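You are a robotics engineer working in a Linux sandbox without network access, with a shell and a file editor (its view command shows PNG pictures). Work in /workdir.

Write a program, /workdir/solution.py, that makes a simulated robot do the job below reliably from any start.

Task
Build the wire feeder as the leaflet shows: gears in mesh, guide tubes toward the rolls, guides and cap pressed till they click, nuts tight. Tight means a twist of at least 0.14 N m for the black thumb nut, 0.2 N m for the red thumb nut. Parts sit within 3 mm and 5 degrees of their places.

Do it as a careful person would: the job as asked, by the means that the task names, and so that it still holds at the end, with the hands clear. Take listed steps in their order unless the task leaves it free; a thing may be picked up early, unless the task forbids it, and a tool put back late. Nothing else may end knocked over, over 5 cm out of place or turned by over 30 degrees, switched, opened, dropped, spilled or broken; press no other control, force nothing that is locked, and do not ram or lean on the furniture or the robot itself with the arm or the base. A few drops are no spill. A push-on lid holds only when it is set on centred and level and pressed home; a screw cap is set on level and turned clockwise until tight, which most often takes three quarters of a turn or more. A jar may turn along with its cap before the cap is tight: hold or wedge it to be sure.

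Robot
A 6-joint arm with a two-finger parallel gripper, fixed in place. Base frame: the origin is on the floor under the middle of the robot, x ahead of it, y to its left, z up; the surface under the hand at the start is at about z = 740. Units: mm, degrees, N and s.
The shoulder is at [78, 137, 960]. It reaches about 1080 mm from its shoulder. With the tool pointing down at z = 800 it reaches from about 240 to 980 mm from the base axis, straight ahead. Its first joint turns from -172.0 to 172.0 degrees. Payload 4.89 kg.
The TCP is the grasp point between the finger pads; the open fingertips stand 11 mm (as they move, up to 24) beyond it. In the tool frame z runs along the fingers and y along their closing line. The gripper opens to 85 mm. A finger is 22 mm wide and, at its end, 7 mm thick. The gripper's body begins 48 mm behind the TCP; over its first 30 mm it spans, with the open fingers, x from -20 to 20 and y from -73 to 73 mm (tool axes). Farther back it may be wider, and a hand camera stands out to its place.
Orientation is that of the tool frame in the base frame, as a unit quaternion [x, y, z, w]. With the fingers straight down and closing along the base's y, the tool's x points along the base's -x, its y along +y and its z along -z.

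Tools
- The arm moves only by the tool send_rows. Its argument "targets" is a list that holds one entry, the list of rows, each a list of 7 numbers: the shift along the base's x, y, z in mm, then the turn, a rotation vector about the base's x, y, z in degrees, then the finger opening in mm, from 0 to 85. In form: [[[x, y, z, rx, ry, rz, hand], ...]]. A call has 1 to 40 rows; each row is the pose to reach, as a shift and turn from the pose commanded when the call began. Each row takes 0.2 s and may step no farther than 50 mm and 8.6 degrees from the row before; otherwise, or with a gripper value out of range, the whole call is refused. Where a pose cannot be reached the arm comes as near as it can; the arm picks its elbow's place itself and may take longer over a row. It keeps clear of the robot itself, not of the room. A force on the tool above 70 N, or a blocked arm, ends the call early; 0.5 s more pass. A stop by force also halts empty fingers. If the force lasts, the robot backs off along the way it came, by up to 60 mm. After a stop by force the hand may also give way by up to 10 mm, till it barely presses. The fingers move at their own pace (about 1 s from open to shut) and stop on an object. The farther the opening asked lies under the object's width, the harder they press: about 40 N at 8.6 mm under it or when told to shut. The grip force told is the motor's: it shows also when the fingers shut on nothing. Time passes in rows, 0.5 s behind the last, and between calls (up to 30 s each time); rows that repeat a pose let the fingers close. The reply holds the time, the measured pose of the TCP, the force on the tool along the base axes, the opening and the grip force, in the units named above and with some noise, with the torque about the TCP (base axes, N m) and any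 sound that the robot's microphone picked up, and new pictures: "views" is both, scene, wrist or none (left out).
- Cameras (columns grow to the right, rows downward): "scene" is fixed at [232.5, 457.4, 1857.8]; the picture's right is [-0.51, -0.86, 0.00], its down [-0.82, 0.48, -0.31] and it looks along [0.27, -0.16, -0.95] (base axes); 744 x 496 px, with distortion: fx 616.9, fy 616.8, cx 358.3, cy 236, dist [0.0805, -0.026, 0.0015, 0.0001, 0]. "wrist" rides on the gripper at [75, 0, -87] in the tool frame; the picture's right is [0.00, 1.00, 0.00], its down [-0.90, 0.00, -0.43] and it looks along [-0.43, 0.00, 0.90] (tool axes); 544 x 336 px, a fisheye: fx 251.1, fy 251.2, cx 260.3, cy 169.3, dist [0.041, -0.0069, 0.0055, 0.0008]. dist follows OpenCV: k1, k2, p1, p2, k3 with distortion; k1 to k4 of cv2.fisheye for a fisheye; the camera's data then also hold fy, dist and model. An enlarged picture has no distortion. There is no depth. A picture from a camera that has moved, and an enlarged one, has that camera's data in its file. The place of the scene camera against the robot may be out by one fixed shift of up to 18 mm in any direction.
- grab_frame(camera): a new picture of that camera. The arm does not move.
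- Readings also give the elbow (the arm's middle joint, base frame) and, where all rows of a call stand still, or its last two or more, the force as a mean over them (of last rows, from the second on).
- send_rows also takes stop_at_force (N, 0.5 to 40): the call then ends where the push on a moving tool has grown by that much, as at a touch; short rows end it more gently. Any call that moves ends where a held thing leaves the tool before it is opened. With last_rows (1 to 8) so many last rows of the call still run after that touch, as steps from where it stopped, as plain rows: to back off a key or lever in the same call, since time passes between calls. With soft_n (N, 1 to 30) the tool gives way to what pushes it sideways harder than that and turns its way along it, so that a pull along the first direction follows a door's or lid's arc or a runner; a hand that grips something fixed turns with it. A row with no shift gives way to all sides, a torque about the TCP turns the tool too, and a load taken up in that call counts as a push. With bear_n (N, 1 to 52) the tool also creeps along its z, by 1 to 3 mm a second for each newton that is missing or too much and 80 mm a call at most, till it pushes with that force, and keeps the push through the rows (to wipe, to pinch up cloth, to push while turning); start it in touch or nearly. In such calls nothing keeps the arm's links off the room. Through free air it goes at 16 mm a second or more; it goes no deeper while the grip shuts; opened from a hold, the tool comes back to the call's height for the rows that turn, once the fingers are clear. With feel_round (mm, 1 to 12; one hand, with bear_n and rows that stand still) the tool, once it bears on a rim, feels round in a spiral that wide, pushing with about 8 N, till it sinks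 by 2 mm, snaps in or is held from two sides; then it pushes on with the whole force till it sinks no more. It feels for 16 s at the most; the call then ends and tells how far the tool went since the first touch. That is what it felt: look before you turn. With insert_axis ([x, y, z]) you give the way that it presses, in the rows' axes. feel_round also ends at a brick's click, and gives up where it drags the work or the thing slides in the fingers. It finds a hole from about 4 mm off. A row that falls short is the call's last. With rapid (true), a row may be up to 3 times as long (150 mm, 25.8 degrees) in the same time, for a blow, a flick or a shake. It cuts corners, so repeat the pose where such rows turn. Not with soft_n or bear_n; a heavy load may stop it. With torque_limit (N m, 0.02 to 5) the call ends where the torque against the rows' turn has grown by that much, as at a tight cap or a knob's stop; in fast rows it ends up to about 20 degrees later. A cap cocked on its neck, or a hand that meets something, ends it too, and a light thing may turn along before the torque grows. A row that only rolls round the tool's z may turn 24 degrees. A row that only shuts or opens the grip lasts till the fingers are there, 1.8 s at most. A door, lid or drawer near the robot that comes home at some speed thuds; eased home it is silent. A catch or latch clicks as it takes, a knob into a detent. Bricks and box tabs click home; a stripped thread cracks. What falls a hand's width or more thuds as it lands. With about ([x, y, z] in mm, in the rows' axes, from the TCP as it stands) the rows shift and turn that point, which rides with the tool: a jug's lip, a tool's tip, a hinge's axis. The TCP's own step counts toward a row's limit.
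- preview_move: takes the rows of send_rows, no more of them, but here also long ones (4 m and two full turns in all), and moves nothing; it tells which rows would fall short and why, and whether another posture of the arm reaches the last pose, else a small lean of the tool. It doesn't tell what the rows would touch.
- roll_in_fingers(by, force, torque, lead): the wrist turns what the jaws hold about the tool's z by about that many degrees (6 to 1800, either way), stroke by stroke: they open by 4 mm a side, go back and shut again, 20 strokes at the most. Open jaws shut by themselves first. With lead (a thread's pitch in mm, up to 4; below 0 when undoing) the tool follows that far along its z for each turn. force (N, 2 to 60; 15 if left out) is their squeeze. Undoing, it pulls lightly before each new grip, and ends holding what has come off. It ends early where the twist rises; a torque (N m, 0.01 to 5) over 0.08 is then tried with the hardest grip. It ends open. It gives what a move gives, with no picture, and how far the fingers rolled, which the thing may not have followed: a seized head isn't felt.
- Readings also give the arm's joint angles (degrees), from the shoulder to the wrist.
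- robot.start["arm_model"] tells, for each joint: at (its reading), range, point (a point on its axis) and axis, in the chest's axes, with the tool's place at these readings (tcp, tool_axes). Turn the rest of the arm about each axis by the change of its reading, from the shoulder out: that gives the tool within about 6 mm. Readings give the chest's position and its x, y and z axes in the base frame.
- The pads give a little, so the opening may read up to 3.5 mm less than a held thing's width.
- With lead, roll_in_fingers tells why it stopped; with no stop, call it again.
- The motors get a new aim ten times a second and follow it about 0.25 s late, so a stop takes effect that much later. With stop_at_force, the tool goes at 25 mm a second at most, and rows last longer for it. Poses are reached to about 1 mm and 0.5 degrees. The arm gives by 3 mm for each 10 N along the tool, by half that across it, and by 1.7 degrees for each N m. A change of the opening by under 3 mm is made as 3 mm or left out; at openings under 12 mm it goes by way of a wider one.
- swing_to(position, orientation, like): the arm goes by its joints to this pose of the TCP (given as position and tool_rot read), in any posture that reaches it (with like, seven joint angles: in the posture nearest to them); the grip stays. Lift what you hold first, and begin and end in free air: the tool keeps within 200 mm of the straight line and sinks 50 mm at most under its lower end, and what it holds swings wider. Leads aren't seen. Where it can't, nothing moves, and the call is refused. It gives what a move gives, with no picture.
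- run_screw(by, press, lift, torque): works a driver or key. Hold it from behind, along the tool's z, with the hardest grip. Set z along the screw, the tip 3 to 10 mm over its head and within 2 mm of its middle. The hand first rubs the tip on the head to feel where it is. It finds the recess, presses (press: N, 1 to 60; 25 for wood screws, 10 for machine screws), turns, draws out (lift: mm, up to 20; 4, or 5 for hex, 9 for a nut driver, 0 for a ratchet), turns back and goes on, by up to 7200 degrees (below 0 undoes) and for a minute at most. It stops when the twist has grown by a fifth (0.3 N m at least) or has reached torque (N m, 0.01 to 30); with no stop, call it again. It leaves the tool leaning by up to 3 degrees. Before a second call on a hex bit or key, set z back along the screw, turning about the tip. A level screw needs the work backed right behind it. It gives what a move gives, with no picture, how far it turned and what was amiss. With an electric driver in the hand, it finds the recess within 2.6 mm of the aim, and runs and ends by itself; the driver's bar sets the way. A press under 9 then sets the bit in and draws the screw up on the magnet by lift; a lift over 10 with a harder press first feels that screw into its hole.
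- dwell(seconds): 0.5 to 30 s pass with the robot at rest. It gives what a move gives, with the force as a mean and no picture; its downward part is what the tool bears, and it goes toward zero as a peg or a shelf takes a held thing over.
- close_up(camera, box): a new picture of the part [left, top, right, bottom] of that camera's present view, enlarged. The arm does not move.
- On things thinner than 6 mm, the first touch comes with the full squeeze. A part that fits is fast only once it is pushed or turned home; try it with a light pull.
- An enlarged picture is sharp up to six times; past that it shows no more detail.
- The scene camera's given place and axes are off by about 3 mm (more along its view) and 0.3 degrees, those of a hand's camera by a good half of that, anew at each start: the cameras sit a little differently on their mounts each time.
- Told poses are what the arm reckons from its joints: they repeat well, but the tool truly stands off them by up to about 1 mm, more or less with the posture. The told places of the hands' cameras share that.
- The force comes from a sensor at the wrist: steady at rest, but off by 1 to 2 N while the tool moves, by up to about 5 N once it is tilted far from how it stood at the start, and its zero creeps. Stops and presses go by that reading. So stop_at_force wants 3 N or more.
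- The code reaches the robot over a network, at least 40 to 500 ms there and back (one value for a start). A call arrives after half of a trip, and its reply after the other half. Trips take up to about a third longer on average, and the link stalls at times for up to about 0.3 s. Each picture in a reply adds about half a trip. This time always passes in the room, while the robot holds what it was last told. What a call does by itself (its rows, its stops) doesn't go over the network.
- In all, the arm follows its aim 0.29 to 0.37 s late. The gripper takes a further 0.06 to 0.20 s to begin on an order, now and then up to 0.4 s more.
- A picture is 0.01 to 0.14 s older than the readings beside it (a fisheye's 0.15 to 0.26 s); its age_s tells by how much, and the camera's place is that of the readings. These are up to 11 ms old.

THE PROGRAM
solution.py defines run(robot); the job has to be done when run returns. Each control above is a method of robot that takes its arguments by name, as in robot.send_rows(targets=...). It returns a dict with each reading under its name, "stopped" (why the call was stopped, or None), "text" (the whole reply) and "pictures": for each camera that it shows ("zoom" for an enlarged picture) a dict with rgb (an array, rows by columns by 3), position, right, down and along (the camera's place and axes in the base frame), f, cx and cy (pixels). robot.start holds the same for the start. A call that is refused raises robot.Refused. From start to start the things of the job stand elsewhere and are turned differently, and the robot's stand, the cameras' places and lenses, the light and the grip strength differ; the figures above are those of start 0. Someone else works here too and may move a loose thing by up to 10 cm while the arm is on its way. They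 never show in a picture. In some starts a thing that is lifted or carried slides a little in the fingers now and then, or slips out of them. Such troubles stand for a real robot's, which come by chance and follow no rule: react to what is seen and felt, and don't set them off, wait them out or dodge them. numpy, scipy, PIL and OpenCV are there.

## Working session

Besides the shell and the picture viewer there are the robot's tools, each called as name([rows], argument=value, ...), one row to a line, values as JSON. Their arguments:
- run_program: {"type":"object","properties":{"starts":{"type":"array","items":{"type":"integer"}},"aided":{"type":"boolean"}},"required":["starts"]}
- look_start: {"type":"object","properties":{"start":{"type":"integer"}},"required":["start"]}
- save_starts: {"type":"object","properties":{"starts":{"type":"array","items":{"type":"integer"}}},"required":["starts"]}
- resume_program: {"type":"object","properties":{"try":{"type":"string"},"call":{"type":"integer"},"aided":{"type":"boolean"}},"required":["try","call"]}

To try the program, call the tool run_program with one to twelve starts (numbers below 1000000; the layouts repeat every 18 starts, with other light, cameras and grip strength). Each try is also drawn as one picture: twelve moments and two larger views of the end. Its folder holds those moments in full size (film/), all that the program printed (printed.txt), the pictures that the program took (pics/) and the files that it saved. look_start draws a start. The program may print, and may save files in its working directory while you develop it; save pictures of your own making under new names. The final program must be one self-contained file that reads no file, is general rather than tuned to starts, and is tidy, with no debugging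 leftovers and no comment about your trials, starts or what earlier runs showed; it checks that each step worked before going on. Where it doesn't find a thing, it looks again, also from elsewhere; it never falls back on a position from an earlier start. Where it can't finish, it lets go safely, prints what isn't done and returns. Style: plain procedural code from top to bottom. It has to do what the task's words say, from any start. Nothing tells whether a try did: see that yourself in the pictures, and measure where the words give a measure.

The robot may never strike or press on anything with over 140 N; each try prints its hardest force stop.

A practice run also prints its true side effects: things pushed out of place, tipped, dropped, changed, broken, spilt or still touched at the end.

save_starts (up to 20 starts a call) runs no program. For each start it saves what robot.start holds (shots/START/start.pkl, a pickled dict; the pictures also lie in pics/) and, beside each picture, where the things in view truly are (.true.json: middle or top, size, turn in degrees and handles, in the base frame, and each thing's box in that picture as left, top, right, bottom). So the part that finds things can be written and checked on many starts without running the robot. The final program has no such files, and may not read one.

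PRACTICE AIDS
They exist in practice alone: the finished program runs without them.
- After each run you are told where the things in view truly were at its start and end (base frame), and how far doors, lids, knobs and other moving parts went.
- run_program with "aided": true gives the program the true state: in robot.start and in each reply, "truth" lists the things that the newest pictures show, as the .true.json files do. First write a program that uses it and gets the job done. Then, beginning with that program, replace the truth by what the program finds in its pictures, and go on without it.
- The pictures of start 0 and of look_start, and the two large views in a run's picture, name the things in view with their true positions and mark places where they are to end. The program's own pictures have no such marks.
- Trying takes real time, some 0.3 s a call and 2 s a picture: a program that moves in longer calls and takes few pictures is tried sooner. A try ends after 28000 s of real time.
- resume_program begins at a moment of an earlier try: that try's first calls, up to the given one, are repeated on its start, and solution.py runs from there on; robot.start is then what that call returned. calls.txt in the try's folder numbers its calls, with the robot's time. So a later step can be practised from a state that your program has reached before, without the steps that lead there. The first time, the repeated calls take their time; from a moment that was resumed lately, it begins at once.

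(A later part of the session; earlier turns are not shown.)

```bash
cd /workdir; cat src/a_shapes.py src/b_fit.py
```

```text
"""Assembles the wire feeder in the leaflet's order.

Poses are 4x4 matrices in the base frame, in mm and degrees. Every part is found by fitting
a small edge model to pictures of the hand camera: on the table, in the fingers and in its seat.
"""
from functools import cache
from types import SimpleNamespace

import cv2
import numpy as np
from scipy.spatial import ConvexHull
from scipy.spatial.transform import Rotation

TABLE = 740.0
PLATE_HEIGHT = 59.0

rig = SimpleNamespace()


# ---------------------------------------------------------------- poses

def shift(x=0.0, y=0.0, z=0.0):
    pose = np.eye(4)
    pose[:3, 3] = x, y, z
    return pose


def turn(x=0.0, y=0.0, z=0.0):
    """The pose that turns by this rotation vector."""
    pose = np.eye(4)
    pose[:3, :3] = Rotation.from_rotvec([x, y, z], degrees=True).as_matrix()
    return pose


def rotvec(pose):
    return Rotation.from_matrix(pose[:3, :3]).as_rotvec(degrees=True)


def inverse(pose):
    return np.linalg.inv(pose)


def apply(pose, points):
    return np.asarray(points, float) @ pose[:3, :3].T + pose[:3, 3]


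def nudged(pose, step):
    """The pose shifted by step[:3] and turned in place by step[3:], both in its parent's axes."""
    result = turn(*step[3:]) @ pose
    result[:3, 3] = pose[:3, 3] + step[:3]
    return result


def difference(pose, other):
    """The step that nudges the other pose to this one."""
    return np.r_[pose[:3, 3] - other[:3, 3], rotvec(pose @ inverse(other))]


def heading(vector):
    return np.degrees(np.arctan2(vector[1], vector[0]))


def wrap(angle, period=360.0):
    return (angle + period / 2) % period - period / 2


def angle_between(a, b):
    return np.degrees(np.arccos(np.clip(np.dot(a, b), -1, 1)))


def length(vector):
    return float(np.linalg.norm(vector))


DOWN = turn(y=180)


# ---------------------------------------------------------------- shapes

def disc(radius, x=0.0, y=0.0, corners=32):
    angles = np.linspace(0, 2 * np.pi, corners, endpoint=False)
    return np.c_[x + radius * np.cos(angles), y + radius * np.sin(angles)]


def oblong(width, depth, x=0.0, y=0.0):
    return np.array([[-1, -1], [1, -1], [1, 1], [-1, 1]]) * [width / 2, depth / 2] + [x, y]


def teeth(count, pitch_radius):
    tooth = np.array([[-2.6, -1.55, 0], [0, -1.3, 0], [2, -0.55, 0], [2, 0.55, 0], [0, 1.3, 0], [-2.6, 1.55, 0]])
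    tooth[:, 0] += pitch_radius
    return np.vstack([apply(turn(z=360 * k / count), tooth)[:, :2] for k in range(count)])


def edge_points(start, end, spacing, faces=np.zeros(6)):
    """Rows of point, direction and, for an edge that shows only in outline, its two faces' normals."""
    size = length(end - start)
    count = max(1, int(size / spacing))
    along = (np.arange(count) + 0.7) / (count + 0.4)
    return np.c_[start + along[:, None] * (end - start), np.tile(np.r_[(end - start) / size, faces], (count, 1))]


def rim(outline, z, spacing=1.5):
    """A closed flat edge that hides nothing."""
    corners = np.c_[outline, np.full(len(outline), z)]
    edges = [edge_points(a, b, spacing) for a, b in zip(corners, np.roll(corners, -1, 0))]
    return {'edges': np.vstack(edges), 'solids': []}


def prism(outline, bottom, top, spacing=1.5, show='bottom top sides'):
    """A convex upright solid with those of its edges that are named in show."""
    sides = np.roll(outline, -1, 0) - outline
    normals = np.c_[sides[:, 1], -sides[:, 0], np.zeros(len(sides))] / np.hypot(*sides.T)[:, None]
    planes = np.r_[np.c_[normals, -(normals[:, :2] * outline).sum(1)], [[0, 0, 1, -top], [0, 0, -1, bottom]]]
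    edges = [np.zeros((0, 12))]
    edges += [rim(outline, z, spacing)['edges'] for name, z in (('bottom', bottom), ('top', top)) if name in show]
    if 'sides' in show:
        for corner, before, after in zip(outline, np.roll(normals, 1, 0), normals):
            faces = np.r_[before, after] if before @ after > 0.5 else np.zeros(6)
            edges.append(edge_points(np.r_[corner, bottom], np.r_[corner, top], spacing, faces))
    return {'edges': np.vstack(edges), 'solids': [planes]}


def moved(shape, pose):
    edges = (shape['edges'].reshape(-1, 4, 3) @ pose[:3, :3].T).reshape(-1, 12)
    edges[:, :3] += pose[:3, 3]
    back = inverse(pose)
    return {'edges': edges, 'solids': [planes @ back for planes in shape['solids']]}


def joined(*shapes):
    return {'edges': np.vstack([shape['edges'] for shape in shapes]),
            'solids': [planes for shape in shapes for planes in shape['solids']]}


def unhidden(points, eye, solids, margin):
    """Which of the points an eye sees past the solids, when these are grown by the margin."""
    seen = np.ones(len(points), bool)
    for planes in solids:
        outside = points @ planes[:, :3].T + planes[:, 3] - margin
        rate = (eye - points) @ planes[:, :3].T + 1e-9
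        crossing = -outside / rate
        seen &= np.where(rate < 0, crossing, 0).max(1).clip(0) >= np.where(rate > 0, crossing, 1).min(1)
    return seen


def visible_edges(shape, eye, screens=()):
    """The edge points that an eye sees past the shape's own solids and the screens."""
    edges = shape['edges']
    rays = eye - edges[:, :3]
    edges = edges[(rays * edges[:, 6:9]).sum(1) * (rays * edges[:, 9:12]).sum(1) <= 0]
    edges = edges[unhidden(edges[:, :3], eye, shape['solids'], -0.2)]
    return edges[unhidden(edges[:, :3], eye, screens, 0.8), :6]


# ---------------------------------------------------------------- the kit
# A part's origin is the middle of its foot (an arm's: the foot of its stud hole), with z up.
# The plate's origin is the middle of its top, with x toward OUT and y toward the studs.

DRIVE = (0.0, -43.9)
SHAFTS = ((-30.0, -31.1), (30.0, -31.1))
STUDS = ((-30.0, 33.45), (30.0, 33.45))
SOCKETS = ((-78.0, -12.5), (0.0, -12.5), (78.0, -12.5))
PIN_BEHIND_STUD = 20.0
POST_HEIGHT = 28.0

PLATE = joined(
    rim(oblong(200, 155), 0, 8),
    *[rim(disc(4, x, y, 16), 0.3) for x in (-90, 90) for y in (-67.5, 67.5)],
    *[rim(oblong(12.6, 18.6, *at), 0) for at in SOCKETS],
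    *[prism(disc(4.5, *at, 8), 0, POST_HEIGHT, show='') for at in (DRIVE, *SHAFTS, *STUDS)])
BODY = joined(prism(oblong(200, 155), -PLATE_HEIGHT, 0, show=''), prism(oblong(48, 46, 123, 35), -52, -5, show=''),
              prism(oblong(110, 116, 0, 2), 0, 38, show=''), prism(oblong(170, 20, 0, -12.5), 0, 38, show=''))

LEAFLET_SLOPE = 60.0
LEAFLET = joined(moved(prism(oblong(420, 304, 0, 152), -1, 0, 10, show='top'), shift(z=1) @ turn(x=LEAFLET_SLOPE)),
                 prism(oblong(420, 200, 0, 150), 0, 1, show=''))


def toothed(count, pitch_radius, bore):
    return joined(rim(teeth(count, pitch_radius), 8), rim(teeth(count, pitch_radius), 0), rim(bore, 0),
                  prism(disc(pitch_radius - 2.6), 0, 8, show=''), prism(disc(pitch_radius + 2.6), 0.3, 0.9, show=''))


def tube(start, end):
    return moved(prism(disc(2.75, corners=16), start, end, 1.0, 'sides'), shift(z=24) @ turn(y=90))


def guide_block(spacing, show):
    """The 12 x 18 x 44 block of a guide, less what its bevels take off the outline."""
    return prism(oblong(11.6, 17.6), 0.2, 43.8, spacing, show)


def guide_shape(tube_from, tube_to):
    return joined(guide_block(1.0, 'bottom top'), guide_block(2.5, 'sides'), tube(tube_from, tube_to))


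def guide_twins(tube_from, tube_to):
    details = [guide_block(0.7, 'bottom top'), joined(guide_block(1.0, ''), tube(tube_from, tube_to))]
    return details, [np.eye(4), shift(z=44) @ turn(x=180), shift(z=48) @ turn(x=180)]


def nut_shape(bore):
    return joined(prism(disc(12.8), 4.5, 16), prism(disc(8.5), 0, 4.5, show='bottom'),
                  rim(disc(bore, corners=24), 16), rim(disc(bore, corners=24), 0))


SHAPES = {
    'pinion': joined(toothed(12, 12, oblong(8.1, 8.1)), prism(disc(8), 8, 19.5, show='top sides'),
                     rim(oblong(8.1, 8.1), 19.5, 0.7)),
    'gear': joined(toothed(20, 20, disc(4.2, corners=24)), prism(oblong(15, 15), 8, 20, 1.0, show='top sides'),
                   rim(disc(4.2, corners=24), 20)),
    'cap': joined(prism(disc(9), 0, 14), rim(disc(8), 15)),
    'inlet guide': guide_shape(6, 27),
    'centre guide': guide_shape(-10, 10),
    'outlet guide': guide_shape(6, 27),
    'roll': joined(prism(disc(18.5, corners=48), 0, 12), *[rim(oblong(15.8, 15.8), z, 1.2) for z in (0, 12)]),
    'black nut': nut_shape(3.2),
    'red nut': nut_shape(4.3),
    'arm': joined(prism(oblong(30, 47.6, 0, 5.7), 0, 21.5), prism(oblong(18, 26.6, 0, -26.8), 21.5, 25.5, show='top'),
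                  prism(disc(13, 0, -33), 10.7, 20.7, show='bottom sides'), rim(disc(4.4, corners=24), 21.5),
                  rim(disc(3.4, 0, PIN_BEHIND_STUD, 20), 21.5), rim(disc(4.3, 0, -33, 16), 26.2)),
}

# The details that tell apart those poses of a part that give nearly the same picture, and these poses.
TWINS = {
    'pinion': ([rim(oblong(8.1, 8.1), 19.5, 0.7)], [turn(z=angle) for angle in range(0, 90, 30)]),
    'gear': ([prism(oblong(15, 15), 8, 20, 1.0)], [turn(z=angle) for angle in range(0, 90, 18)]),
    'inlet guide': guide_twins(6, 27),
    'centre guide': guide_twins(-10, 10),
    'outlet guide': guide_twins(6, 27),
}

# After how many degrees round its z a part looks the same again; 0 for a round one.
PERIODS = {'pinion': 90, 'gear': 90, 'cap': 0, 'inlet guide': 360, 'centre guide': 180, 'outlet guide': 360,
           'roll': 90, 'black nut': 0, 'red nut': 0, 'arm': 360}

MIDDLES = {'pinion': (0, 0, 10), 'gear': (0, 0, 10), 'cap': (0, 0, 7.5), 'inlet guide': (0, 0, 22),
           'centre guide': (0, 0, 22), 'outlet guide': (0, 0, 22), 'roll': (0, 0, 6), 'black nut': (0, 0, 8),
           'red nut': (0, 0, 8), 'arm': (0, -8, 13)}

# The ways in which a part can rest on a level face: its tilt from upright, and those of its sides that may be down.
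ROUND_STANCES = {0: [0], 180: [0], 90: range(0, 360, 15)}
TUBE_STANCES = {0: [0], 90: [90, 270, 180], 180: [0], 46: [0], 140: [0]}
STANCES = {'pinion': {0: [0], 180: [0], 117: range(0, 360, 30), 90: range(15, 360, 30)},
           'gear': {0: [0], 180: [0], 140: range(0, 360, 90), 90: range(9, 360, 18)},
           'inlet guide': TUBE_STANCES, 'outlet guide': TUBE_STANCES,
           'centre guide': {0: [0], 90: [90, 270, 28, 152, 208, 332], 180: [0]},
           'cap': ROUND_STANCES, 'roll': ROUND_STANCES, 'black nut': ROUND_STANCES, 'red nut': ROUND_STANCES,
           'arm': {0: [0], 175: [90], 90: [0, 180, 90]}}

# The kinds that a tint points to, with its logarithmic ranges, against the table, of lightness,
# of red over green and of blue over green.
TINTS = [
    (['cap'], (-0.6, 2), (0.05, 0.5), (-4, -0.9)),
    (['red nut'], (-2, 1), (0.5, 3), (-0.6, 0.3)),
    (['centre guide'], (-2, 1), (-2, -0.22), (0.3, 2)),
    (['outlet guide'], (-1.2, 1), (0.07, 0.35), (-0.85, -0.33)),
    (['gear'], (0.1, 2), (0.03, 0.2), (-0.33, -0.12)),
    (['inlet guide'], (0.35, 2), (-0.1, 0.1), (-0.11, 0.1)),
    (['arm'], (-1, 0.25), (-0.15, 0.04), (-0.45, -0.11)),
    (['pinion', 'black nut', 'roll'], (-4, -0.5), (-0.2, 0.2), (-0.15, 0.2)),
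    (['pinion', 'black nut', 'roll'], (-4, -0.4), (-0.2, 0.2), (-0.15, 0.2)),
    (['roll'], (-4, -0.22), (-0.1, 0.15), (-0.25, 0.1)),
]


# ---------------------------------------------------------------- fitting shapes to pictures

def project(shot, points):
    """Pixels of points that are given in the camera's frame."""
    return shot['f'] * points[..., :2] / np.maximum(points[..., 2:3], 1.0) + shot['centre']


def sample(image, pixels):
    pixels = pixels.astype(np.float32)
    return cv2.remap(image, pixels[..., 0], pixels[..., 1], cv2.INTER_LINEAR, borderMode=cv2.BORDER_REPLICATE)


def inside(shot, pixels, margin=3):
    return ((pixels > margin) & (pixels < np.array(shot['rgb'].shape[1::-1]) - margin)).all(-1)


def tones(rgb):
    """The picture on a scale on which dark and bright edges compare, whatever the exposure."""
    image = np.sqrt(rgb.astype(np.float32) + 4)
    return cv2.GaussianBlur(image / np.median(image), (0, 0), 0.9)


def edges_in_view(shot, shape, pose, screens=()):
    """Visible edge points in the shape's frame, with their pixels and their unit normals in the picture."""
    to_camera = inverse(shot['camera']) @ pose
    solids = [planes @ pose for planes in (*shot['screens'], *screens)]
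    edges = visible_edges(shape, inverse(to_camera)[:3, 3], solids)
    pixels = project(shot, apply(to_camera, edges[:, :3]))
    along = project(shot, apply(to_camera, edges[:, :3] + edges[:, 3:])) - pixels
    size = np.hypot(*along.T) + 1e-9
    keep = inside(shot, pixels) & (size > 0.3 * shot['f'] / max(length(to_camera[:3, 3]), 1))
    return edges[keep, :3], pixels[keep], (along[:, ::-1] * [1, -1] / size[:, None])[keep]


def nearest_edges(shot, pixels, normals, reach):
    """For each pixel: how far along its normal, within reach, the picture has an edge, and how clear it is."""
    steps = np.arange(-np.ceil(reach) - 1.5, np.ceil(reach) + 2, 0.5)
    line = pixels[:, None] + steps[:, None] * normals[:, None]
    profile = sum(sample(shot['tones'], line + k * (normals[:, ::-1] * [1, -1])[:, None]) for k in (-2, 0, 2)) / 3
    slope = np.linalg.norm(profile[:, 2:] - profile[:, :-2], axis=2)
    steps = steps[2:-2]
    before, middle, after = slope[:, :-2], slope[:, 1:-1], slope[:, 2:]
    peaks = np.sqrt(middle) * (middle >= before) * (middle >= after) * np.exp(-0.5 * (steps / reach) ** 2)
    best = np.arange(len(pixels)), peaks.argmax(1)
    bend = np.minimum(before[best] - 2 * middle[best] + after[best], -1e-9)
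    offsets = steps[best[1]] + 0.25 * np.clip((before[best] - after[best]) / bend, -2, 2)
    return offsets, np.clip((middle[best] - 0.008) / 0.03, 0, 1) * (peaks[best] > 0)


def adjust(shots, shape, locate, spread, reaches, screens=()):
    """Least squares over edge points, with reaches in mm.

    locate(shot, x) gives the camera's and the shape's pose; spread is the prior of each entry of x (0: fixed).
    Returns x and the share of the edge points that lie on an edge of the picture.
    """
    spread = np.array(spread, float)
    free = np.flatnonzero(spread)
    x = np.zeros(len(spread))
    share = 0.0
    for reach in reaches:
        matrix, vector = np.diag(spread[free] ** -2), -x[free] / spread[free] ** 2
        support = []
        for shot in shots:
            camera, pose = locate(shot, x)
            points, pixels, normals = edges_in_view({**shot, 'camera': camera}, shape, pose, screens)
            if len(points) < 8:
                continue
            scale = shot['f'] / np.median(apply(inverse(camera) @ pose, points)[:, 2])
            window = max(reach * scale, 1.5)
            offsets, clear = nearest_edges(shot, pixels, normals, window)
            slopes = []
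            for k in free:
                camera, pose = locate(shot, x + 0.01 * np.eye(len(x))[k])
                slopes.append(((project(shot, apply(inverse(camera) @ pose, points)) - pixels) * normals).sum(1) * 100)
            slopes = np.array(slopes).T
            weights = clear / (1 + (offsets / (0.4 * window)) ** 2) / (0.4 * scale) ** 2
            matrix += slopes.T @ (slopes * weights[:, None])
            vector += slopes.T @ (offsets * weights)
            support.append(clear * (np.abs(offsets) < max(0.35 * scale, 1.0)))
        if not support:
            return x, 0.0
        x[free] += np.linalg.solve(matrix, vector)
        share = float(np.concatenate(support).mean())
    return x, share


FINE = (1.5, 1.5, 1.0, 1.0, 0.7, 0.5, 0.5, 0.5)


def fit(shot, shape, pose, spread, reaches=FINE, screens=(), axes=np.eye(4), about=(0, 0, 0)):
    """Refines a pose. spread: how far it may shift along and turn about the given axes, round its point about."""
    pivot = axes.copy()
    pivot[:3, 3] = apply(pose, about)
    rest = inverse(pivot) @ pose

    def locate(shot, x):
        return shot['camera'], pivot @ nudged(np.eye(4), x) @ rest

    x, share = adjust([shot], shape, locate, spread, reaches, screens)
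    return locate(shot, x)[1], share


def agreement(shot, shape, pose):
    """The share of the shape's edge points that lie on an edge of the picture."""
    return fit(shot, shape, pose, [0.01, 0, 0, 0, 0, 0], (0.7,))[1]


def edge_maps(shot, cell):
    """How clearly the picture, shrunk to cells of that many pixels, has an edge in each of twelve directions."""
    image = cv2.resize(shot['tones'], None, fx=1 / cell, fy=1 / cell, interpolation=cv2.INTER_AREA)
    dx, dy = cv2.Scharr(image, -1, 1, 0) / 16, cv2.Scharr(image, -1, 0, 1) / 16
    maps = []
    for angle in np.arange(12) * np.pi / 12:
        across = np.linalg.norm(dx * np.cos(angle) + dy * np.sin(angle), axis=2)
        along = np.linalg.norm(dy * np.cos(angle) - dx * np.sin(angle), axis=2)
        clear = np.maximum(across - 1.5 * along, 0).astype(np.float32)
        maps.append(np.pad(cv2.GaussianBlur(clear / (clear + 0.06), (0, 0), 0.7), 1))
    return np.array(maps)


def search(shot, shape, poses, offsets, step, screens=()):
    """The best of the poses, each tried at all the offsets (about step mm apart), with its score."""
    to_camera = inverse(shot['camera'])
    cell = max(1.0, 0.6 * step * shot['f'] / apply(to_camera, poses[0][:3, 3])[2])
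    maps = edge_maps(shot, cell)
    moves = (offsets @ to_camera[:3, :3].T).astype(np.float32)
    best, best_score = poses[0], 0.0
    for pose in poses:
        points, _, normals = edges_in_view(shot, shape, pose, screens)
        if len(points) < 12:
            continue
        cells = (project(shot, apply(to_camera @ pose, points).astype(np.float32)[:, None] + moves) + 0.5) / cell + 1
        cells = np.clip(cells, 0, np.array(maps.shape[:0:-1]) - 1).astype(int)
        direction = np.round(np.arctan2(normals[:, 1], normals[:, 0]) * 12 / np.pi).astype(int) % 12
        scores = maps[direction[:, None], cells[..., 1], cells[..., 0]].sum(0) / (len(points) + 10)
        if scores.max() > best_score:
            best, best_score = shift(*offsets[scores.argmax()]) @ pose, float(scores.max())
    return best, best_score


def grid(span, step, first=(1, 0, 0), second=(0, 1, 0)):
    """Offsets in the plane of two directions, up to span from the middle."""
    marks = np.arange(-span, span + step / 2, step)
    pairs = np.array([(a, b) for a in marks for b in marks if np.hypot(a, b) <= span + step / 2])
    return pairs @ np.array([first, second], float)


def spun(pose, angles, about=(0, 0, 0)):
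    """The pose turned by each of the angles round the upright through its point about."""
    pivot = shift(*apply(pose, about))
    return [pivot @ turn(z=angle) @ inverse(pivot) @ pose for angle in angles]
```

```bash
cd /workdir; cat src/c_arm.py src/d_look.py
```

```text
# ---------------------------------------------------------------- the arm and what it must keep clear of

def read_arm(model, chest):
    """The lengths of the arm, from its model."""
    points, across = np.array(model['point']) + chest, np.array(model['axis'][1])

    def offset(a, b):
        return length(np.cross(a - b, across))

    tcp = np.array(model['tcp']) + chest
    rig.shoulder = points[0]
    rig.upper_arm, rig.forearm = offset(points[1], points[3]), offset(points[3], points[4])
    rig.side_step = float((points[5] - points[0]) @ across)
    rig.wrist_step = abs((points[6] - points[5]) @ model['axis'][5])
    rig.hand_length = abs((tcp - points[5]) @ model['axis'][6])


def posture(tool):
    """For a tool pose: the reach that is left, the roll of the last joint, and balls that fill the links."""
    axis = tool[:3, 2]
    wrist = tool[:3, 3] - rig.hand_length * axis - rig.shoulder
    base = np.radians(heading(wrist)) - np.arcsin(min(1, rig.side_step / np.hypot(*wrist[:2])))
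    across, up = np.array([-np.sin(base), np.cos(base), 0]), np.array([0, 0, 1.0])
    back = np.cross(across, axis)
    back /= length(back)
    end = wrist + rig.wrist_step * back - rig.side_step * across
    span = length(end)
    roll = np.degrees(np.arctan2(np.cross(back, tool[:3, 0]) @ axis, back @ tool[:3, 0]))
    along = (span ** 2 + rig.upper_arm ** 2 - rig.forearm ** 2) / (2 * span)
    elbow = (along * end + np.sqrt(max(rig.upper_arm ** 2 - along ** 2, 0)) * np.cross(end, across)) / span
    centres = [wrist + 70 * axis, wrist + 10 * axis, wrist - 25 * axis, wrist + rig.wrist_step * back,
               end + 0.5 * rig.side_step * across, end + 1.15 * rig.side_step * across, end - 15 * across]
    centres += [end + k * (elbow - end) for k in np.linspace(0.1, 1, 7)]
    balls = np.c_[np.array(centres) + rig.shoulder, [48] + [60] * 6 + [52] * 6 + [75]]
    folded = min(span - 260, np.hypot(*wrist[:2]) - 240)
    return min(rig.upper_arm + rig.forearm - span, folded), roll, np.degrees(base), balls


def reachable(tool, spare=8.0, roll_limit=168.0):
    reach, roll, _, _ = posture(tool)
    return reach > spare and abs(roll) < roll_limit


def fingertip(gap):
    """How far the fingertips stand beyond the TCP at this opening."""
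    return 24.5 - 57.15 + np.sqrt(57.15 ** 2 - (gap / 2 - 5.2) ** 2)


def lattice(xs, ys, zs, radius):
    return np.array([(x, y, z, radius) for x in xs for y in ys for z in zs])


@cache
def hand_balls(gap):
    """Balls that cover the hand, in the tool frame."""
    tip, half = fingertip(gap), gap / 2
    finger = np.vstack([
        lattice(np.linspace(-10, 10, 6), half + np.array([1, 6]), tip - np.array([1, 5, 10, 16, 23, 30]), 1),
        lattice((-6, 0, 6), [half + 11.5], tip - np.array([8, 14, 20, 27, 34]), 1.5),
        lattice((-7, 7), half + np.array([8, 22]), [tip - 46], 8),
        lattice((-10, 10), [half / 2 + 10], [tip / 2 - 50], 10),
        lattice([0], [half / 2 + 40], [tip - 64], 12),
        lattice([0], [half / 4 + 50], [tip - 80], 13)])
    body = np.vstack([lattice([0], (-17, 17), (-68, -88), 25), lattice([0], [0], (-122, -150), 45),
                      [(81, 0, -99, 24), (55, 0, -113, 14), (-42, 0, -94, 21), (-42, 0, -112, 21)]])
    return np.vstack([finger, finger * [1, -1, 1, 1], body])


def hand_screens(gap):
    """The fingers as solids that hide things from the hand camera, in the tool frame."""
    tip, half = fingertip(gap), gap / 2
    parts = []
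    for side in (-1, 1):
        parts += [prism(oblong(22, 7, 0, side * (half + 3.5)), tip - 38, tip, show=''),
                  prism(oblong(16, 7, 0, side * (half + 10)), tip - 38, tip - 6, show=''),
                  prism(oblong(30, 60, 0, side * (half + 30)), tip - 80, tip - 36, show='')]
    return joined(*parts)


def block(pose, x, y, width, depth, bottom, top, rounding=0.0):
    """An obstacle: an upright block in the pose's frame, whose corners are rounded by that radius."""
    middle = pose @ shift(x, y, (bottom + top) / 2)
    return inverse(middle), np.array([width / 2 - rounding, depth / 2 - rounding, (top - bottom) / 2, rounding])


def post(pose, x, y, radius, bottom, top):
    return block(pose, x, y, 2 * radius, 2 * radius, bottom, top, radius)


def clearance(balls, obstacles):
    """The least distance between the balls and the obstacles; below zero where they overlap."""
    if not obstacles:
        return np.inf
    frames, sizes = np.array([o[0] for o in obstacles]), np.array([o[1] for o in obstacles])[:, None]
    local = np.abs(balls[:, :3] @ frames[:, :3, :3].transpose(0, 2, 1) + frames[:, None, :3, 3]) - sizes[..., :3]
    flat = np.linalg.norm(local[..., :2].clip(0), axis=2) + local[..., :2].max(2).clip(None, 0) - sizes[..., 3]
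    gaps = np.hypot(flat.clip(0), local[..., 2].clip(0)) + np.maximum(flat, local[..., 2]).clip(None, 0)
    return float((gaps - balls[:, 3]).min())


def carried(pose, balls):
    return np.c_[apply(pose, balls[:, :3]), balls[:, 3]]


def part_blocks(kind, pose):
    if kind == 'arm':
        return [block(pose, 0, 6, 30, 48, 0, 21.5), post(pose, 0, -33, 13, 10, 26.5),
                block(pose, 0, -27, 18, 27, 21, 25.5)]
    if 'guide' in kind:
        tube = block(pose, 0, 0, 22, 5.5, 21, 27) if kind == 'centre guide' else block(pose, 17, 0, 22, 5.5, 21, 27)
        return [block(pose, 0, 0, 12, 18, 0, 44), tube]
    if kind == 'gear':
        return [post(pose, 0, 0, 22, 0, 8), block(pose, 0, 0, 15, 15, 8, 20)]
    if kind == 'pinion':
        return [post(pose, 0, 0, 14, 0, 8), post(pose, 0, 0, 8, 8, 19.5)]
    radius, height = {'cap': (9, 15), 'roll': (18.5, 12)}.get(kind, (13, 16))
    return [post(pose, 0, 0, radius, 0, height)]


def part_balls(kind):
    return np.c_[SHAPES[kind]['edges'][::6, :3], np.ones(len(SHAPES[kind]['edges'][::6]))]


def leaflet_blocks(pose):
    return [block(pose @ turn(x=LEAFLET_SLOPE), 0, 154, 426, 312, -30, 2), block(pose, 0, 120, 426, 150, 0, 80)]


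def obstacles(without=None):
    """The feeder with all that is on it, the leaflet and the loose parts."""
    found = []
    if rig.plate is not None:
        found += [block(rig.plate, 0, 0, 200, 155, -PLATE_HEIGHT, 0), block(rig.plate, 123, 35, 48, 46, -PLATE_HEIGHT, -5)]
        found += [post(rig.plate, *at, 4.5, 0, POST_HEIGHT) for at in (DRIVE, *SHAFTS, *STUDS)]
        found += [post(rig.plate, x, y + PIN_BEHIND_STUD, 3, 0, 11) for x, y in STUDS]
    if rig.leaflet is not None:
        found += leaflet_blocks(rig.leaflet)
    for part in rig.loose + rig.fitted:
        if part is not without:
            found += part_blocks(part.kind, part.pose)
    return found


def room(tool, balls, things):
    """How far the arm, with these balls round its hand, stays from the things and the table."""
    balls = np.vstack([carried(tool, balls), posture(tool)[3]])
    return min(clearance(balls, things), float((balls[:, 2] - balls[:, 3]).min() - rig.table) + 2.0)


# ---------------------------------------------------------------- moving

GIVE = 0.3  # mm by which the arm yields for each newton along the tool


def note(reply):
    """Takes over the readings of a reply."""
    rig.reply = reply
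    rig.tool = shift(*reply['position'])
    rig.tool[:3, :3] = Rotation.from_quat(reply['tool_rot']).as_matrix()
    rig.gap = reply['finger_gap']
    rig.clicks += any(line.startswith('heard') and ('snap' in line or 'click' in line) for line in reply['text'].splitlines())
    return reply


def send(poses, openings=None, **options):
    """One call through the poses. rig.aim follows the commanded pose, which the rows count from."""
    openings = openings or [rig.opening] * len(poses)
    rows = [[*(pose[:3, 3] - rig.aim[:3, 3]), *rotvec(pose @ inverse(rig.aim)), opening]
            for pose, opening in zip(poses, openings)]
    reply = note(rig.robot.send_rows(targets=[[[float(value) for value in row] for row in rows]], **options))
    aim, rig.opening = poses[-1], openings[-1]
    if reply['stopped'] and 'torque_limit' in options:
        aim = rig.tool
    elif reply['stopped']:
        path = [nudged(a, k * difference(b, a)) for a, b in zip([rig.aim] + poses, poses) for k in np.linspace(0, 1, 21)]
        aim = min(path, key=lambda pose: length(difference(rig.tool, pose)))
    if 'bear_n' in options:
        aim = aim @ shift(z=(inverse(aim) @ rig.tool)[2, 3] + GIVE * pushing())
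    miss = difference(rig.tool, aim)
    if 'feel_round' in options:
        aim = nudged(aim, miss * [1, 1, 0, 0, 0, 0])
    elif length(reply['contact_force']) < 2.5 and (length(miss[:3]) > 2 or length(miss[3:]) > 1):
        aim = rig.tool
    elif length(reply['contact_force']) < 2.5 and length(rows[-1][:3]) > 1:
        aim = shift(*0.4 * miss[:3]) @ aim
    rig.aim = aim.copy()
    return reply


def pushing():
    """The force with which the tool pushes along its fingers."""
    return -float(rig.tool[:3, 2] @ rig.reply['contact_force'])


def lean_and_spin(tool):
    """An orientation as a lean from straight down and a spin that the last joint can follow without a jump."""
    axis = np.cross([0, 0, -1], tool[:3, 2])
    lean = axis / max(length(axis), 1e-9) * angle_between([0, 0, -1], tool[:3, 2])
    spin = rotvec(turn(*-lean) @ tool @ inverse(DOWN))[2]
    _, roll, base, _ = posture(tool)
    return np.r_[lean[:2], base - roll + wrap(spin - base + roll)]


def between(start, end, step=40.0, angle=7.5):
    """Poses on the straight way from start (left out) to end."""
    a, b = (np.r_[pose[:3, 3], lean_and_spin(pose)] for pose in (start, end))
    count = int(max(1, np.ceil(length(b[:3] - a[:3]) / step), np.ceil(length(b[3:] - a[3:]) / angle)))
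    stops = [a + (b - a) * k / count for k in range(1, count + 1)]
    return [shift(*s[:3]) @ turn(s[3], s[4], 0) @ turn(z=s[5]) @ DOWN for s in stops]


def follow(poses, **options):
    """Moves through the poses; returns the reply of the call that came last."""
    for first in range(0, len(poses), 20):
        reply = send(poses[first:first + 20], **options)
        if reply['stopped']:
            break
    return reply


def glide(goal, step=40.0, rest=1, **options):
    return follow(between(rig.aim, goal, step) + [goal] * rest, **options)


def set_opening(opening):
    rig.opening = float(np.clip(opening, 0, 85))
    return send([rig.aim] * 2)


def drawn_in(pose, height):
    """The pose raised to the height, and drawn toward the shoulder as far as the reach requires."""
    pose = shift(z=max(0, height - pose[2, 3])) @ pose
    inward = (rig.shoulder - pose[:3, 3]) * [1, 1, 0]
    for _ in range(20):
        if posture(pose)[0] > 10 or length(inward) < 500:
            break
        pose = shift(*(10 * inward / length(inward))) @ pose
    return pose


def moving_balls():
    """The hand and what it holds, in the tool frame."""
    balls = hand_balls(max(rig.gap, rig.opening))
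    return balls if rig.held is None else np.vstack([balls, carried(rig.held.grip, part_balls(rig.held.kind))])


def route(start, goal):
    """The corners of a clear way from start to goal, or None."""
    balls, things = moving_balls(), obstacles()
    ends = [(pose[:3, 3], room(pose, balls, things)) for pose in (start, goal)]

    def clear(pose):
        needed = min([14.0] + [own - 1 + 0.15 * length(pose[:3, 3] - at) for at, own in ends])
        return reachable(pose, 3, 173) and room(pose, balls, things) > needed

    ways = [[goal]]
    for height in rig.table + np.array([60, 90, 130, 170, 220, 280, 350]):
        up, down = drawn_in(start, height), drawn_in(goal, height)
        ways.append([up, down, goal])
        for back in (80, 200):
            middle = between(up, down, step=20)
            ways.append([up, drawn_in(shift(x=-back) @ middle[len(middle) // 2], height), down, goal])
            ways.append([up, shift(x=-back) @ up, shift(x=-back) @ down, down, goal])
    for way in sorted(ways, key=lambda way: sum(length((b - a)[:3, 3]) for a, b in zip([start] + way, way))):
        if all(clear(pose) for a, b in zip([start] + way, way) for pose in between(a, b, 12, 6)):
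            return way
    return None


def travel(goal):
    """Goes to the pose by a clear way; tells whether it got there."""
    way = route(rig.aim, goal)
    if way is None:
        return False
    poses = [pose for a, b in zip([rig.aim] + way, way) for pose in between(a, b)]
    if not follow(poses + [goal] * 2)['stopped'] and 2 < length((rig.tool - goal)[:3, 3]) < 20:
        glide(goal, stop_at_force=8)
    return not rig.reply['stopped'] and length((rig.tool - goal)[:3, 3]) < 4


# ---------------------------------------------------------------- taking pictures

def camera_pose(picture):
    pose = shift(*picture['position'])
    pose[:3, :3] = Rotation.from_matrix(np.array([picture['right'], picture['down'], picture['along']]).T).as_matrix()
    return pose


def fisheye(points):
    """Pixels in the hand camera's plain view of points in its frame."""
    lens, aside = rig.lens, np.hypot(points[:, 0], points[:, 1]) + 1e-9
    angle = np.arctan2(aside, points[:, 2])
    angle = angle * (1 + sum(k * angle ** (2 * n + 2) for n, k in enumerate(lens['dist'])))
    return points[:, :2] * (angle / aside)[:, None] * [lens['f'], lens['fy']] + [lens['cx'], lens['cy']]


def snapshot(target, radius):
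    """An enlarged picture of all within radius of the target point."""
    middle = apply(inverse(rig.tool @ rig.mount @ rig.mount_error), target)
    right = np.cross([0, 1, 0], middle)
    down = np.cross(middle, right)
    around = [middle + side * radius * axis / length(axis) for axis in (right, down) for side in (-1, 1)]
    pixels = fisheye(np.array(around))
    limit = np.array(rig.lens['rgb'].shape[1::-1])
    box = np.r_[np.clip(pixels.min(0), 0, limit - 40), np.clip(pixels.max(0), 40, limit)]
    picture = rig.robot.close_up(camera='wrist', box=[int(round(value)) for value in box])['pictures']['zoom']
    told = shift(*-rig.camera_offset) @ camera_pose(picture)
    tool = told @ inverse(rig.mount)
    return {'rgb': picture['rgb'], 'tones': tones(picture['rgb']), 'f': float(picture['f']),
            'centre': np.array([picture['cx'], picture['cy']], np.float32), 'told': told, 'tool': tool, 'read': rig.tool,
            'camera': told @ rig.mount_error, 'screens': moved(hand_screens(rig.gap), tool)['solids'],
            'target': np.array(target), 'radius': radius}


def wake(robot):
    rig.robot, rig.clicks = robot, 0
    note(robot.start)
    read_arm(robot.start['arm_model'], np.array(robot.start['chest position']))
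    rig.aim, rig.opening = rig.tool.copy(), 85.0
    rig.lens = robot.start['pictures']['wrist']
    rig.mount, rig.mount_error, rig.camera_offset = inverse(rig.tool) @ camera_pose(rig.lens), np.eye(4), np.zeros(3)
    rig.table, rig.plate, rig.leaflet, rig.held = TABLE, None, None, None
    rig.loose, rig.fitted, rig.dropped, rig.surveys, rig.far_shots = [], [], set(), 0, []


# ---------------------------------------------------------------- looking round

def viewpoints(target, distance, ahead=10.0):
    """Clear tool poses that show the target from that distance, seen that many degrees ahead; the best first."""
    bearing = heading(target - rig.shoulder)
    camera = rig.mount[:3, 3] + distance * np.array([-np.sin(np.radians(ahead)), 0, np.cos(np.radians(ahead))])
    balls, things, spin_now = moving_balls(), obstacles(), lean_and_spin(rig.aim)[2]
    options = [(lean + 0.1 * abs(bearing + spin - spin_now) + 0.05 * abs(spin), lean, spin)
               for lean in (0, 10, 20, 30, 40) for spin in range(-150, 151, 30)]
    for _, lean, spin in sorted(options):
        pose = shift(*target) @ turn(z=bearing) @ turn(y=-lean) @ turn(z=spin) @ DOWN @ shift(*-camera)
        if reachable(pose, 15) and room(pose, balls, things) > 15:
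            yield pose


def view(target, distance, radius, ahead=10.0, skip=0):
    """Moves the camera over the target and takes a picture; None where there is no way."""
    for number, pose in enumerate(viewpoints(np.array(target, float), distance, ahead)):
        if number >= skip and travel(pose):
            return snapshot(target, radius)
    return None


def plan_view(shot, origin, half_width, half_depth, scale=1.0):
    """The picture as seen from above on the plane of origin: colours, what is in view, and the points."""
    xs, ys = (np.arange(-half, half, 1 / scale) for half in (half_width, half_depth))
    points = apply(origin, np.stack([*np.meshgrid(xs, ys), np.zeros((len(ys), len(xs)))], -1))
    pixels = project(shot, apply(inverse(shot['camera']), points))
    return sample(shot['rgb'], pixels).astype(np.float32), inside(shot, pixels, 2), points


def blobs(mask, least, most):
    count, labels, stats, _ = cv2.connectedComponentsWithStats(mask.astype(np.uint8))
    return [labels == k for k in range(1, count) if least <= stats[k, cv2.CC_STAT_AREA] <= most]


def plate_in(shot, target):
    """The plate's pose, from its two outer blue sockets, or None."""
    image, seen, points = plan_view(shot, shift(*target), 300, 400)
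    blue = seen & (image[..., 2] > 1.5 * image[..., 0] + 8) & (image[..., 2] > 1.2 * image[..., 1])
    spots = [points[blob].mean(0) for blob in blobs(blue, 100, 450)]
    best, best_share = None, 0.6
    for a in spots:
        for b in spots:
            if abs(length(b - a) - 2 * SOCKETS[2][0]) < 8:
                pose = shift(*(a + b) / 2) @ turn(z=heading(b - a)) @ shift(y=-SOCKETS[1][1])
                pose, share = fit(shot, PLATE, pose, [5, 5, 10, 0, 0, 3], (4, 4, 3, 2, 1.5))
                if share > best_share:
                    best, best_share = pose, share
    return best


def find_feeder():
    for x, y in [(x, y) for x in (660, 500, 800) for y in (220, -120, 520, -450)]:
        target = np.array([x, y, TABLE + PLATE_HEIGHT])
        shot = view(target, 410, 230)
        rig.plate = None if shot is None else plate_in(shot, target)
        if rig.plate is not None:
            rig.table = rig.plate[2, 3] - PLATE_HEIGHT
            rig.far_shots.append(shot)
            return True
    return False


def find_leaflet():
    """Finds the leaflet that stands behind the feeder, so that the arm can keep clear of it."""
    foot = rig.plate @ shift(0, 200, -PLATE_HEIGHT)
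    offsets = np.array([(x, y, 0) for x in range(-220, 221, 4) for y in range(-80, 81, 4)]) @ foot[:3, :3].T
    for aside in (0, 100, -100):
        shot = view(apply(foot, [aside, -10, 30]), 480, 300, ahead=22)
        if shot is not None:
            pose, _ = search(shot, LEAFLET, spun(foot, range(-24, 25, 2)), offsets, 4)
            pose, share = fit(shot, LEAFLET, pose, [8, 8, 0, 0, 0, 3], (6, 6, 4, 3, 3, 2, 2))
            if share > 0.5:
                rig.leaflet = pose
                rig.far_shots.append(shot)
                return True
    return False


def align_readings(shots):
    """Splits the camera's told place, against the tool's, into its mount and an offset that is fixed in the room."""
    matrix = np.vstack([np.c_[np.eye(3), shot['read'][:3, :3]] for shot in shots])
    gaps = np.concatenate([(shot['told'] - shot['read'])[:3, 3] for shot in shots])
    rig.camera_offset, place = np.split(np.linalg.lstsq(matrix, gaps, rcond=None)[0], 2)
    turns = [(inverse(shot['read']) @ shot['told'])[:3, :3] for shot in shots]
    rig.mount = shift(*place) @ turn(*Rotation.from_matrix(turns).mean().as_rotvec(degrees=True))
    for shot in shots:
        shot['told'] = shift(*-rig.camera_offset) @ shot['told']


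def calibrate():
    """Finds how the hand camera truly sits, and the plate, from views of the plate from all sides."""
    middle = apply(rig.plate, [0, -10, 0])
    spin_now = heading(middle - rig.shoulder) - 10
    views = [(-140, 0, 130), (-90, 0, 70), (-45, -22, 110), (0, 0, 70), (45, 22, 110), (90, 0, 70), (140, 0, 130)]
    shots = []
    for spin, lean, height in views:
        pose = shift(*middle) @ turn(z=spin_now + spin) @ turn(y=lean) @ shift(35, 0, height) @ DOWN
        if reachable(pose) and room(pose, moving_balls(), obstacles()) > 15 and travel(pose):
            shots.append(snapshot(middle, 100))
    if len(shots) < 4:
        return False
    align_readings(shots + rig.far_shots)

    def locate(shot, x):
        return shot['told'] @ nudged(np.eye(4), x[:6]), nudged(rig.plate, x[6:])

    spread = [2, 2, 3, 0.3, 0.3, 0.3, 5, 5, 3, 0.1, 0.1, 2]
    x, share = adjust(shots + rig.far_shots, PLATE, locate, spread, (6, 6, 5, 4, 3, 2, 2) + FINE)
    rig.mount_error, rig.plate = nudged(np.eye(4), x[:6]), nudged(rig.plate, x[6:])
    rig.table, rig.bench = rig.plate[2, 3] - PLATE_HEIGHT, rig.plate.copy()
    return share > 0.6
```

```bash
cd /workdir; cat src/e_survey.py
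```

```text
# ---------------------------------------------------------------- finding the loose parts

BLACK = {'pinion', 'black nut'}


def middle_of(part):
    return apply(part.pose, MIDDLES[part.kind])


def resting(kind, pose, point=None):
    """The pose, brought down on the table; with a point, so that the part's middle lies over it."""
    lowest = min(apply(pose, SHAPES[kind]['edges'][:, :3])[:, 2].min(), pose[2, 3])
    aside = (0, 0) if point is None else (point - apply(pose, MIDDLES[kind]))[:2]
    return shift(*aside, rig.table - lowest) @ pose


def on_table(part):
    return part.pose[2, 3] < resting(part.kind, part.pose)[2, 3] + 5


def is_tilted(pose):
    return np.abs(pose[2, :3]).max() < 0.99


def stance(tilt, side):
    """The orientation of a part that is tilted from upright toward one of its sides."""
    return turn(y=tilt) @ turn(z=-side)


def attitudes(kind):
    """The ways in which a part may lie, the usual one first, each as the orientations to try."""
    period = PERIODS[kind] or 1
    upright = [turn(z=yaw) for yaw in np.arange(0, period, 4.5)]
    lying = [turn(z=yaw) @ turn(x=side) for yaw in range(0, 360, 6) for side in (90, -90)]
    ways = [lying, upright] if 'guide' in kind else [upright]
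    if kind in rig.dropped:
        for tilt, sides in list(STANCES[kind].items())[1:]:
            yaws = np.arange(0, period if tilt == 180 else 360, 6)
            ways += [[turn(z=yaw) @ stance(tilt, side) for yaw in yaws] for side in sides if side < period]
    return ways


def refit(shot, kind, pose, span=0.0):
    """Refines the pose of a part that rests on a level face; also gives the share of its edges that are confirmed."""
    spins = PERIODS[kind] or abs(pose[2, 2]) < 0.99
    if span:
        poses = spun(pose, (0, -2.5, 2.5, -5, 5) if spins else (0,), MIDDLES[kind])
        pose, _ = search(shot, SHAPES[kind], poses, grid(span, 0.7), 0.7)
    return fit(shot, SHAPES[kind], pose, [2, 2, 0, 0, 0, 4 if spins else 0], FINE[1:], about=MIDDLES[kind])


def best_twin(shot, kind, pose, benefit=0.0):
    """The pose, which has the benefit of doubt, or one that looks much the same, as the telling details decide."""
    details, twins = TWINS.get(kind, ([], [np.eye(4)]))
    poses = [refit(shot, kind, resting(kind, pose @ twin))[0] for twin in twins]
    scores = [sum(agreement(shot, detail, pose) for detail in details) for pose in poses]
    return poses[np.argmax(np.add(scores, benefit * np.eye(len(poses))[0]))]


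def recognise(shot, kind, point):
    """The part of that kind that best explains the picture round the point."""
    best = None
    for orientations in attitudes(kind):
        poses = [resting(kind, orientation, point) for orientation in orientations]
        pose, _ = search(shot, SHAPES[kind], poses, grid(13.5, 1.5), 1.5)
        pose, share = refit(shot, kind, pose, 2.8)
        if kind in TWINS and share > 0.4 and not is_tilted(pose):
            pose, share = refit(shot, kind, best_twin(shot, kind, pose))
        if best is None or share > best.share + 0.08:
            best = SimpleNamespace(kind=kind, pose=pose, share=share, close=shot['radius'] < 120)
        if best.share > 0.9:
            break
    return best


def table_in_view(shot, points, margin):
    """Which of the points lie over the table and in plain view, by that margin in mm."""
    x, y, _ = apply(inverse(rig.bench), points).T
    local = apply(inverse(shot['camera']), points)
    screens = shot['screens'] + moved(BODY, rig.plate)['solids'] + moved(LEAFLET, rig.leaflet)['solids']
    seen = (np.abs(x) < 600) & (y > -312) & (y < 440)
    seen &= inside(shot, project(shot, local), 2 + margin * shot['f'] / local[:, 2:].clip(50))
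    eye = shot['camera'][:3, 3]
    behind = eye + (points - eye) * (rig.table + 1 - eye[2]) / (points[:, 2:] - eye[2])
    seen[seen] = unhidden(behind[seen], eye, screens, margin + 3)
    return seen


def apart(a, b):
    return length((a - b)[:2])


def patches(shot):
    """Each patch on the table that has the tint of a part: the kinds that it may be, and its middle."""
    image, _, points = plan_view(shot, shift(*shot['target'][:2], rig.table + 12), *[1.4 * shot['radius']] * 2)
    seen = table_in_view(shot, points.reshape(-1, 3), 0).reshape(image.shape[:2])
    if seen.sum() < 1000:
        return []
    image[~seen] = np.median(image[seen], 0)
    ground = cv2.medianBlur(image.astype(np.uint8), 111)
    red, green, blue = np.log((cv2.GaussianBlur(image, (0, 0), 1) + 8) / (ground + 8.0)).transpose(2, 0, 1)
    tint = np.dstack([green, red - green, blue - green])
    found = []
    for kinds, *ranges in TINTS:
        low, high = np.transpose(ranges)
        mask = (seen & (tint > low).all(2) & (tint < high).all(2)).astype(np.uint8)
        mask = cv2.morphologyEx(cv2.morphologyEx(mask, cv2.MORPH_OPEN, np.ones((3, 3))), cv2.MORPH_CLOSE, np.ones((7, 7)))
        found += [(kinds, points[blob].mean(0)) for blob in blobs(mask, 50 if kinds == ['roll'] else 130, 6000)]
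    return found


def parts_in(shot, known, expected):
    """The parts on the table, apart from the known ones, that match their shapes where they are expected or tinted."""
    found, tried = [], []
    for kinds, point in [([part.kind], middle_of(part)) for part in expected] + patches(shot):
        for kind in kinds:
            explained = known + [other for other in found if other.share > 0.8]
            if all(apart(point, middle_of(other)) > 24 for other in explained):
                if all(kind != other or apart(point, place) > 4 for other, place in tried):
                    found.append(recognise(shot, kind, point))
                    tried.append((kind, point))
    best = []
    for part in sorted(found, key=lambda part: -part.share):
        if part.share > 0.55 and all(apart(middle_of(part), middle_of(other)) > 24 for other in known + best):
            best.append(part)
    return best


def notice(shot):
    """Brings the list of loose parts up to date with a picture."""
    def well_seen(part):
        point = middle_of(part)
        return apart(point, shot['target']) < 1.4 * shot['radius'] - 25 and table_in_view(shot, point[None], 18)[0]

    known = [part for part in rig.loose if part.close and well_seen(part) and refit(shot, part.kind, part.pose, 2.8)[1] > 0.6]
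    expected = [part for part in rig.loose if well_seen(part)]
    rig.loose = known + [part for part in rig.loose if not well_seen(part)]
    for part in parts_in(shot, known, expected):
        others = [other for other in rig.loose if apart(middle_of(part), middle_of(other)) > 24]
        if well_seen(part) or len(others) == len(rig.loose):
            rig.loose = others + [part]


def survey(wanted=None):
    """Looks over the whole table, or till a part of the wanted kind is known; from other sides each time."""
    rig.surveys += 1
    for x, y in ((0, -170), (-380, -170), (-380, 150), (0, 150), (380, 150), (380, -170)):
        shot = view(apply(rig.bench, [x, y, -50]), 400, 230, skip=(rig.surveys - 1) % 3 * 2)
        if shot is not None:
            notice(shot)
        if any(part.kind == wanted for part in rig.loose):
            return


def inspect(part, skip=0):
    """Looks closely at where the part was last seen, and lists afresh what lies there."""
    shot = view(middle_of(part), 210, 80, skip=skip)
    if shot is not None:
        notice(shot)
    rig.loose = [other for other in rig.loose if other is not part]


def look_round(point):
    """Looks over the table round the point."""
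    for skip in (0, 3):
        shot = view([point[0], point[1], rig.table + 10], 330, 170, skip=skip)
        if shot is not None:
            notice(shot)


def locate(kind):
    """A loose part of that kind that a close look has shown, or None."""
    for attempt in range(10):
        listed = [part for part in rig.loose if part.kind == kind]
        alike = [part for part in rig.loose if not part.close and (part.share < 0.7 or {kind, part.kind} == BLACK)]
        if listed:
            part = min(listed, key=lambda part: apart(middle_of(part), rig.tool[:3, 3]) - 2000 * part.close)
            if part.close:
                return part
            inspect(part, skip=attempt % 3)
            if not any(other.close and apart(middle_of(other), middle_of(part)) < 25 for other in rig.loose):
                look_round(middle_of(part))
        elif alike:
            inspect(min(alike, key=lambda part: part.share - ({kind, part.kind} == BLACK)))
        else:
            survey(kind)
    return None
```

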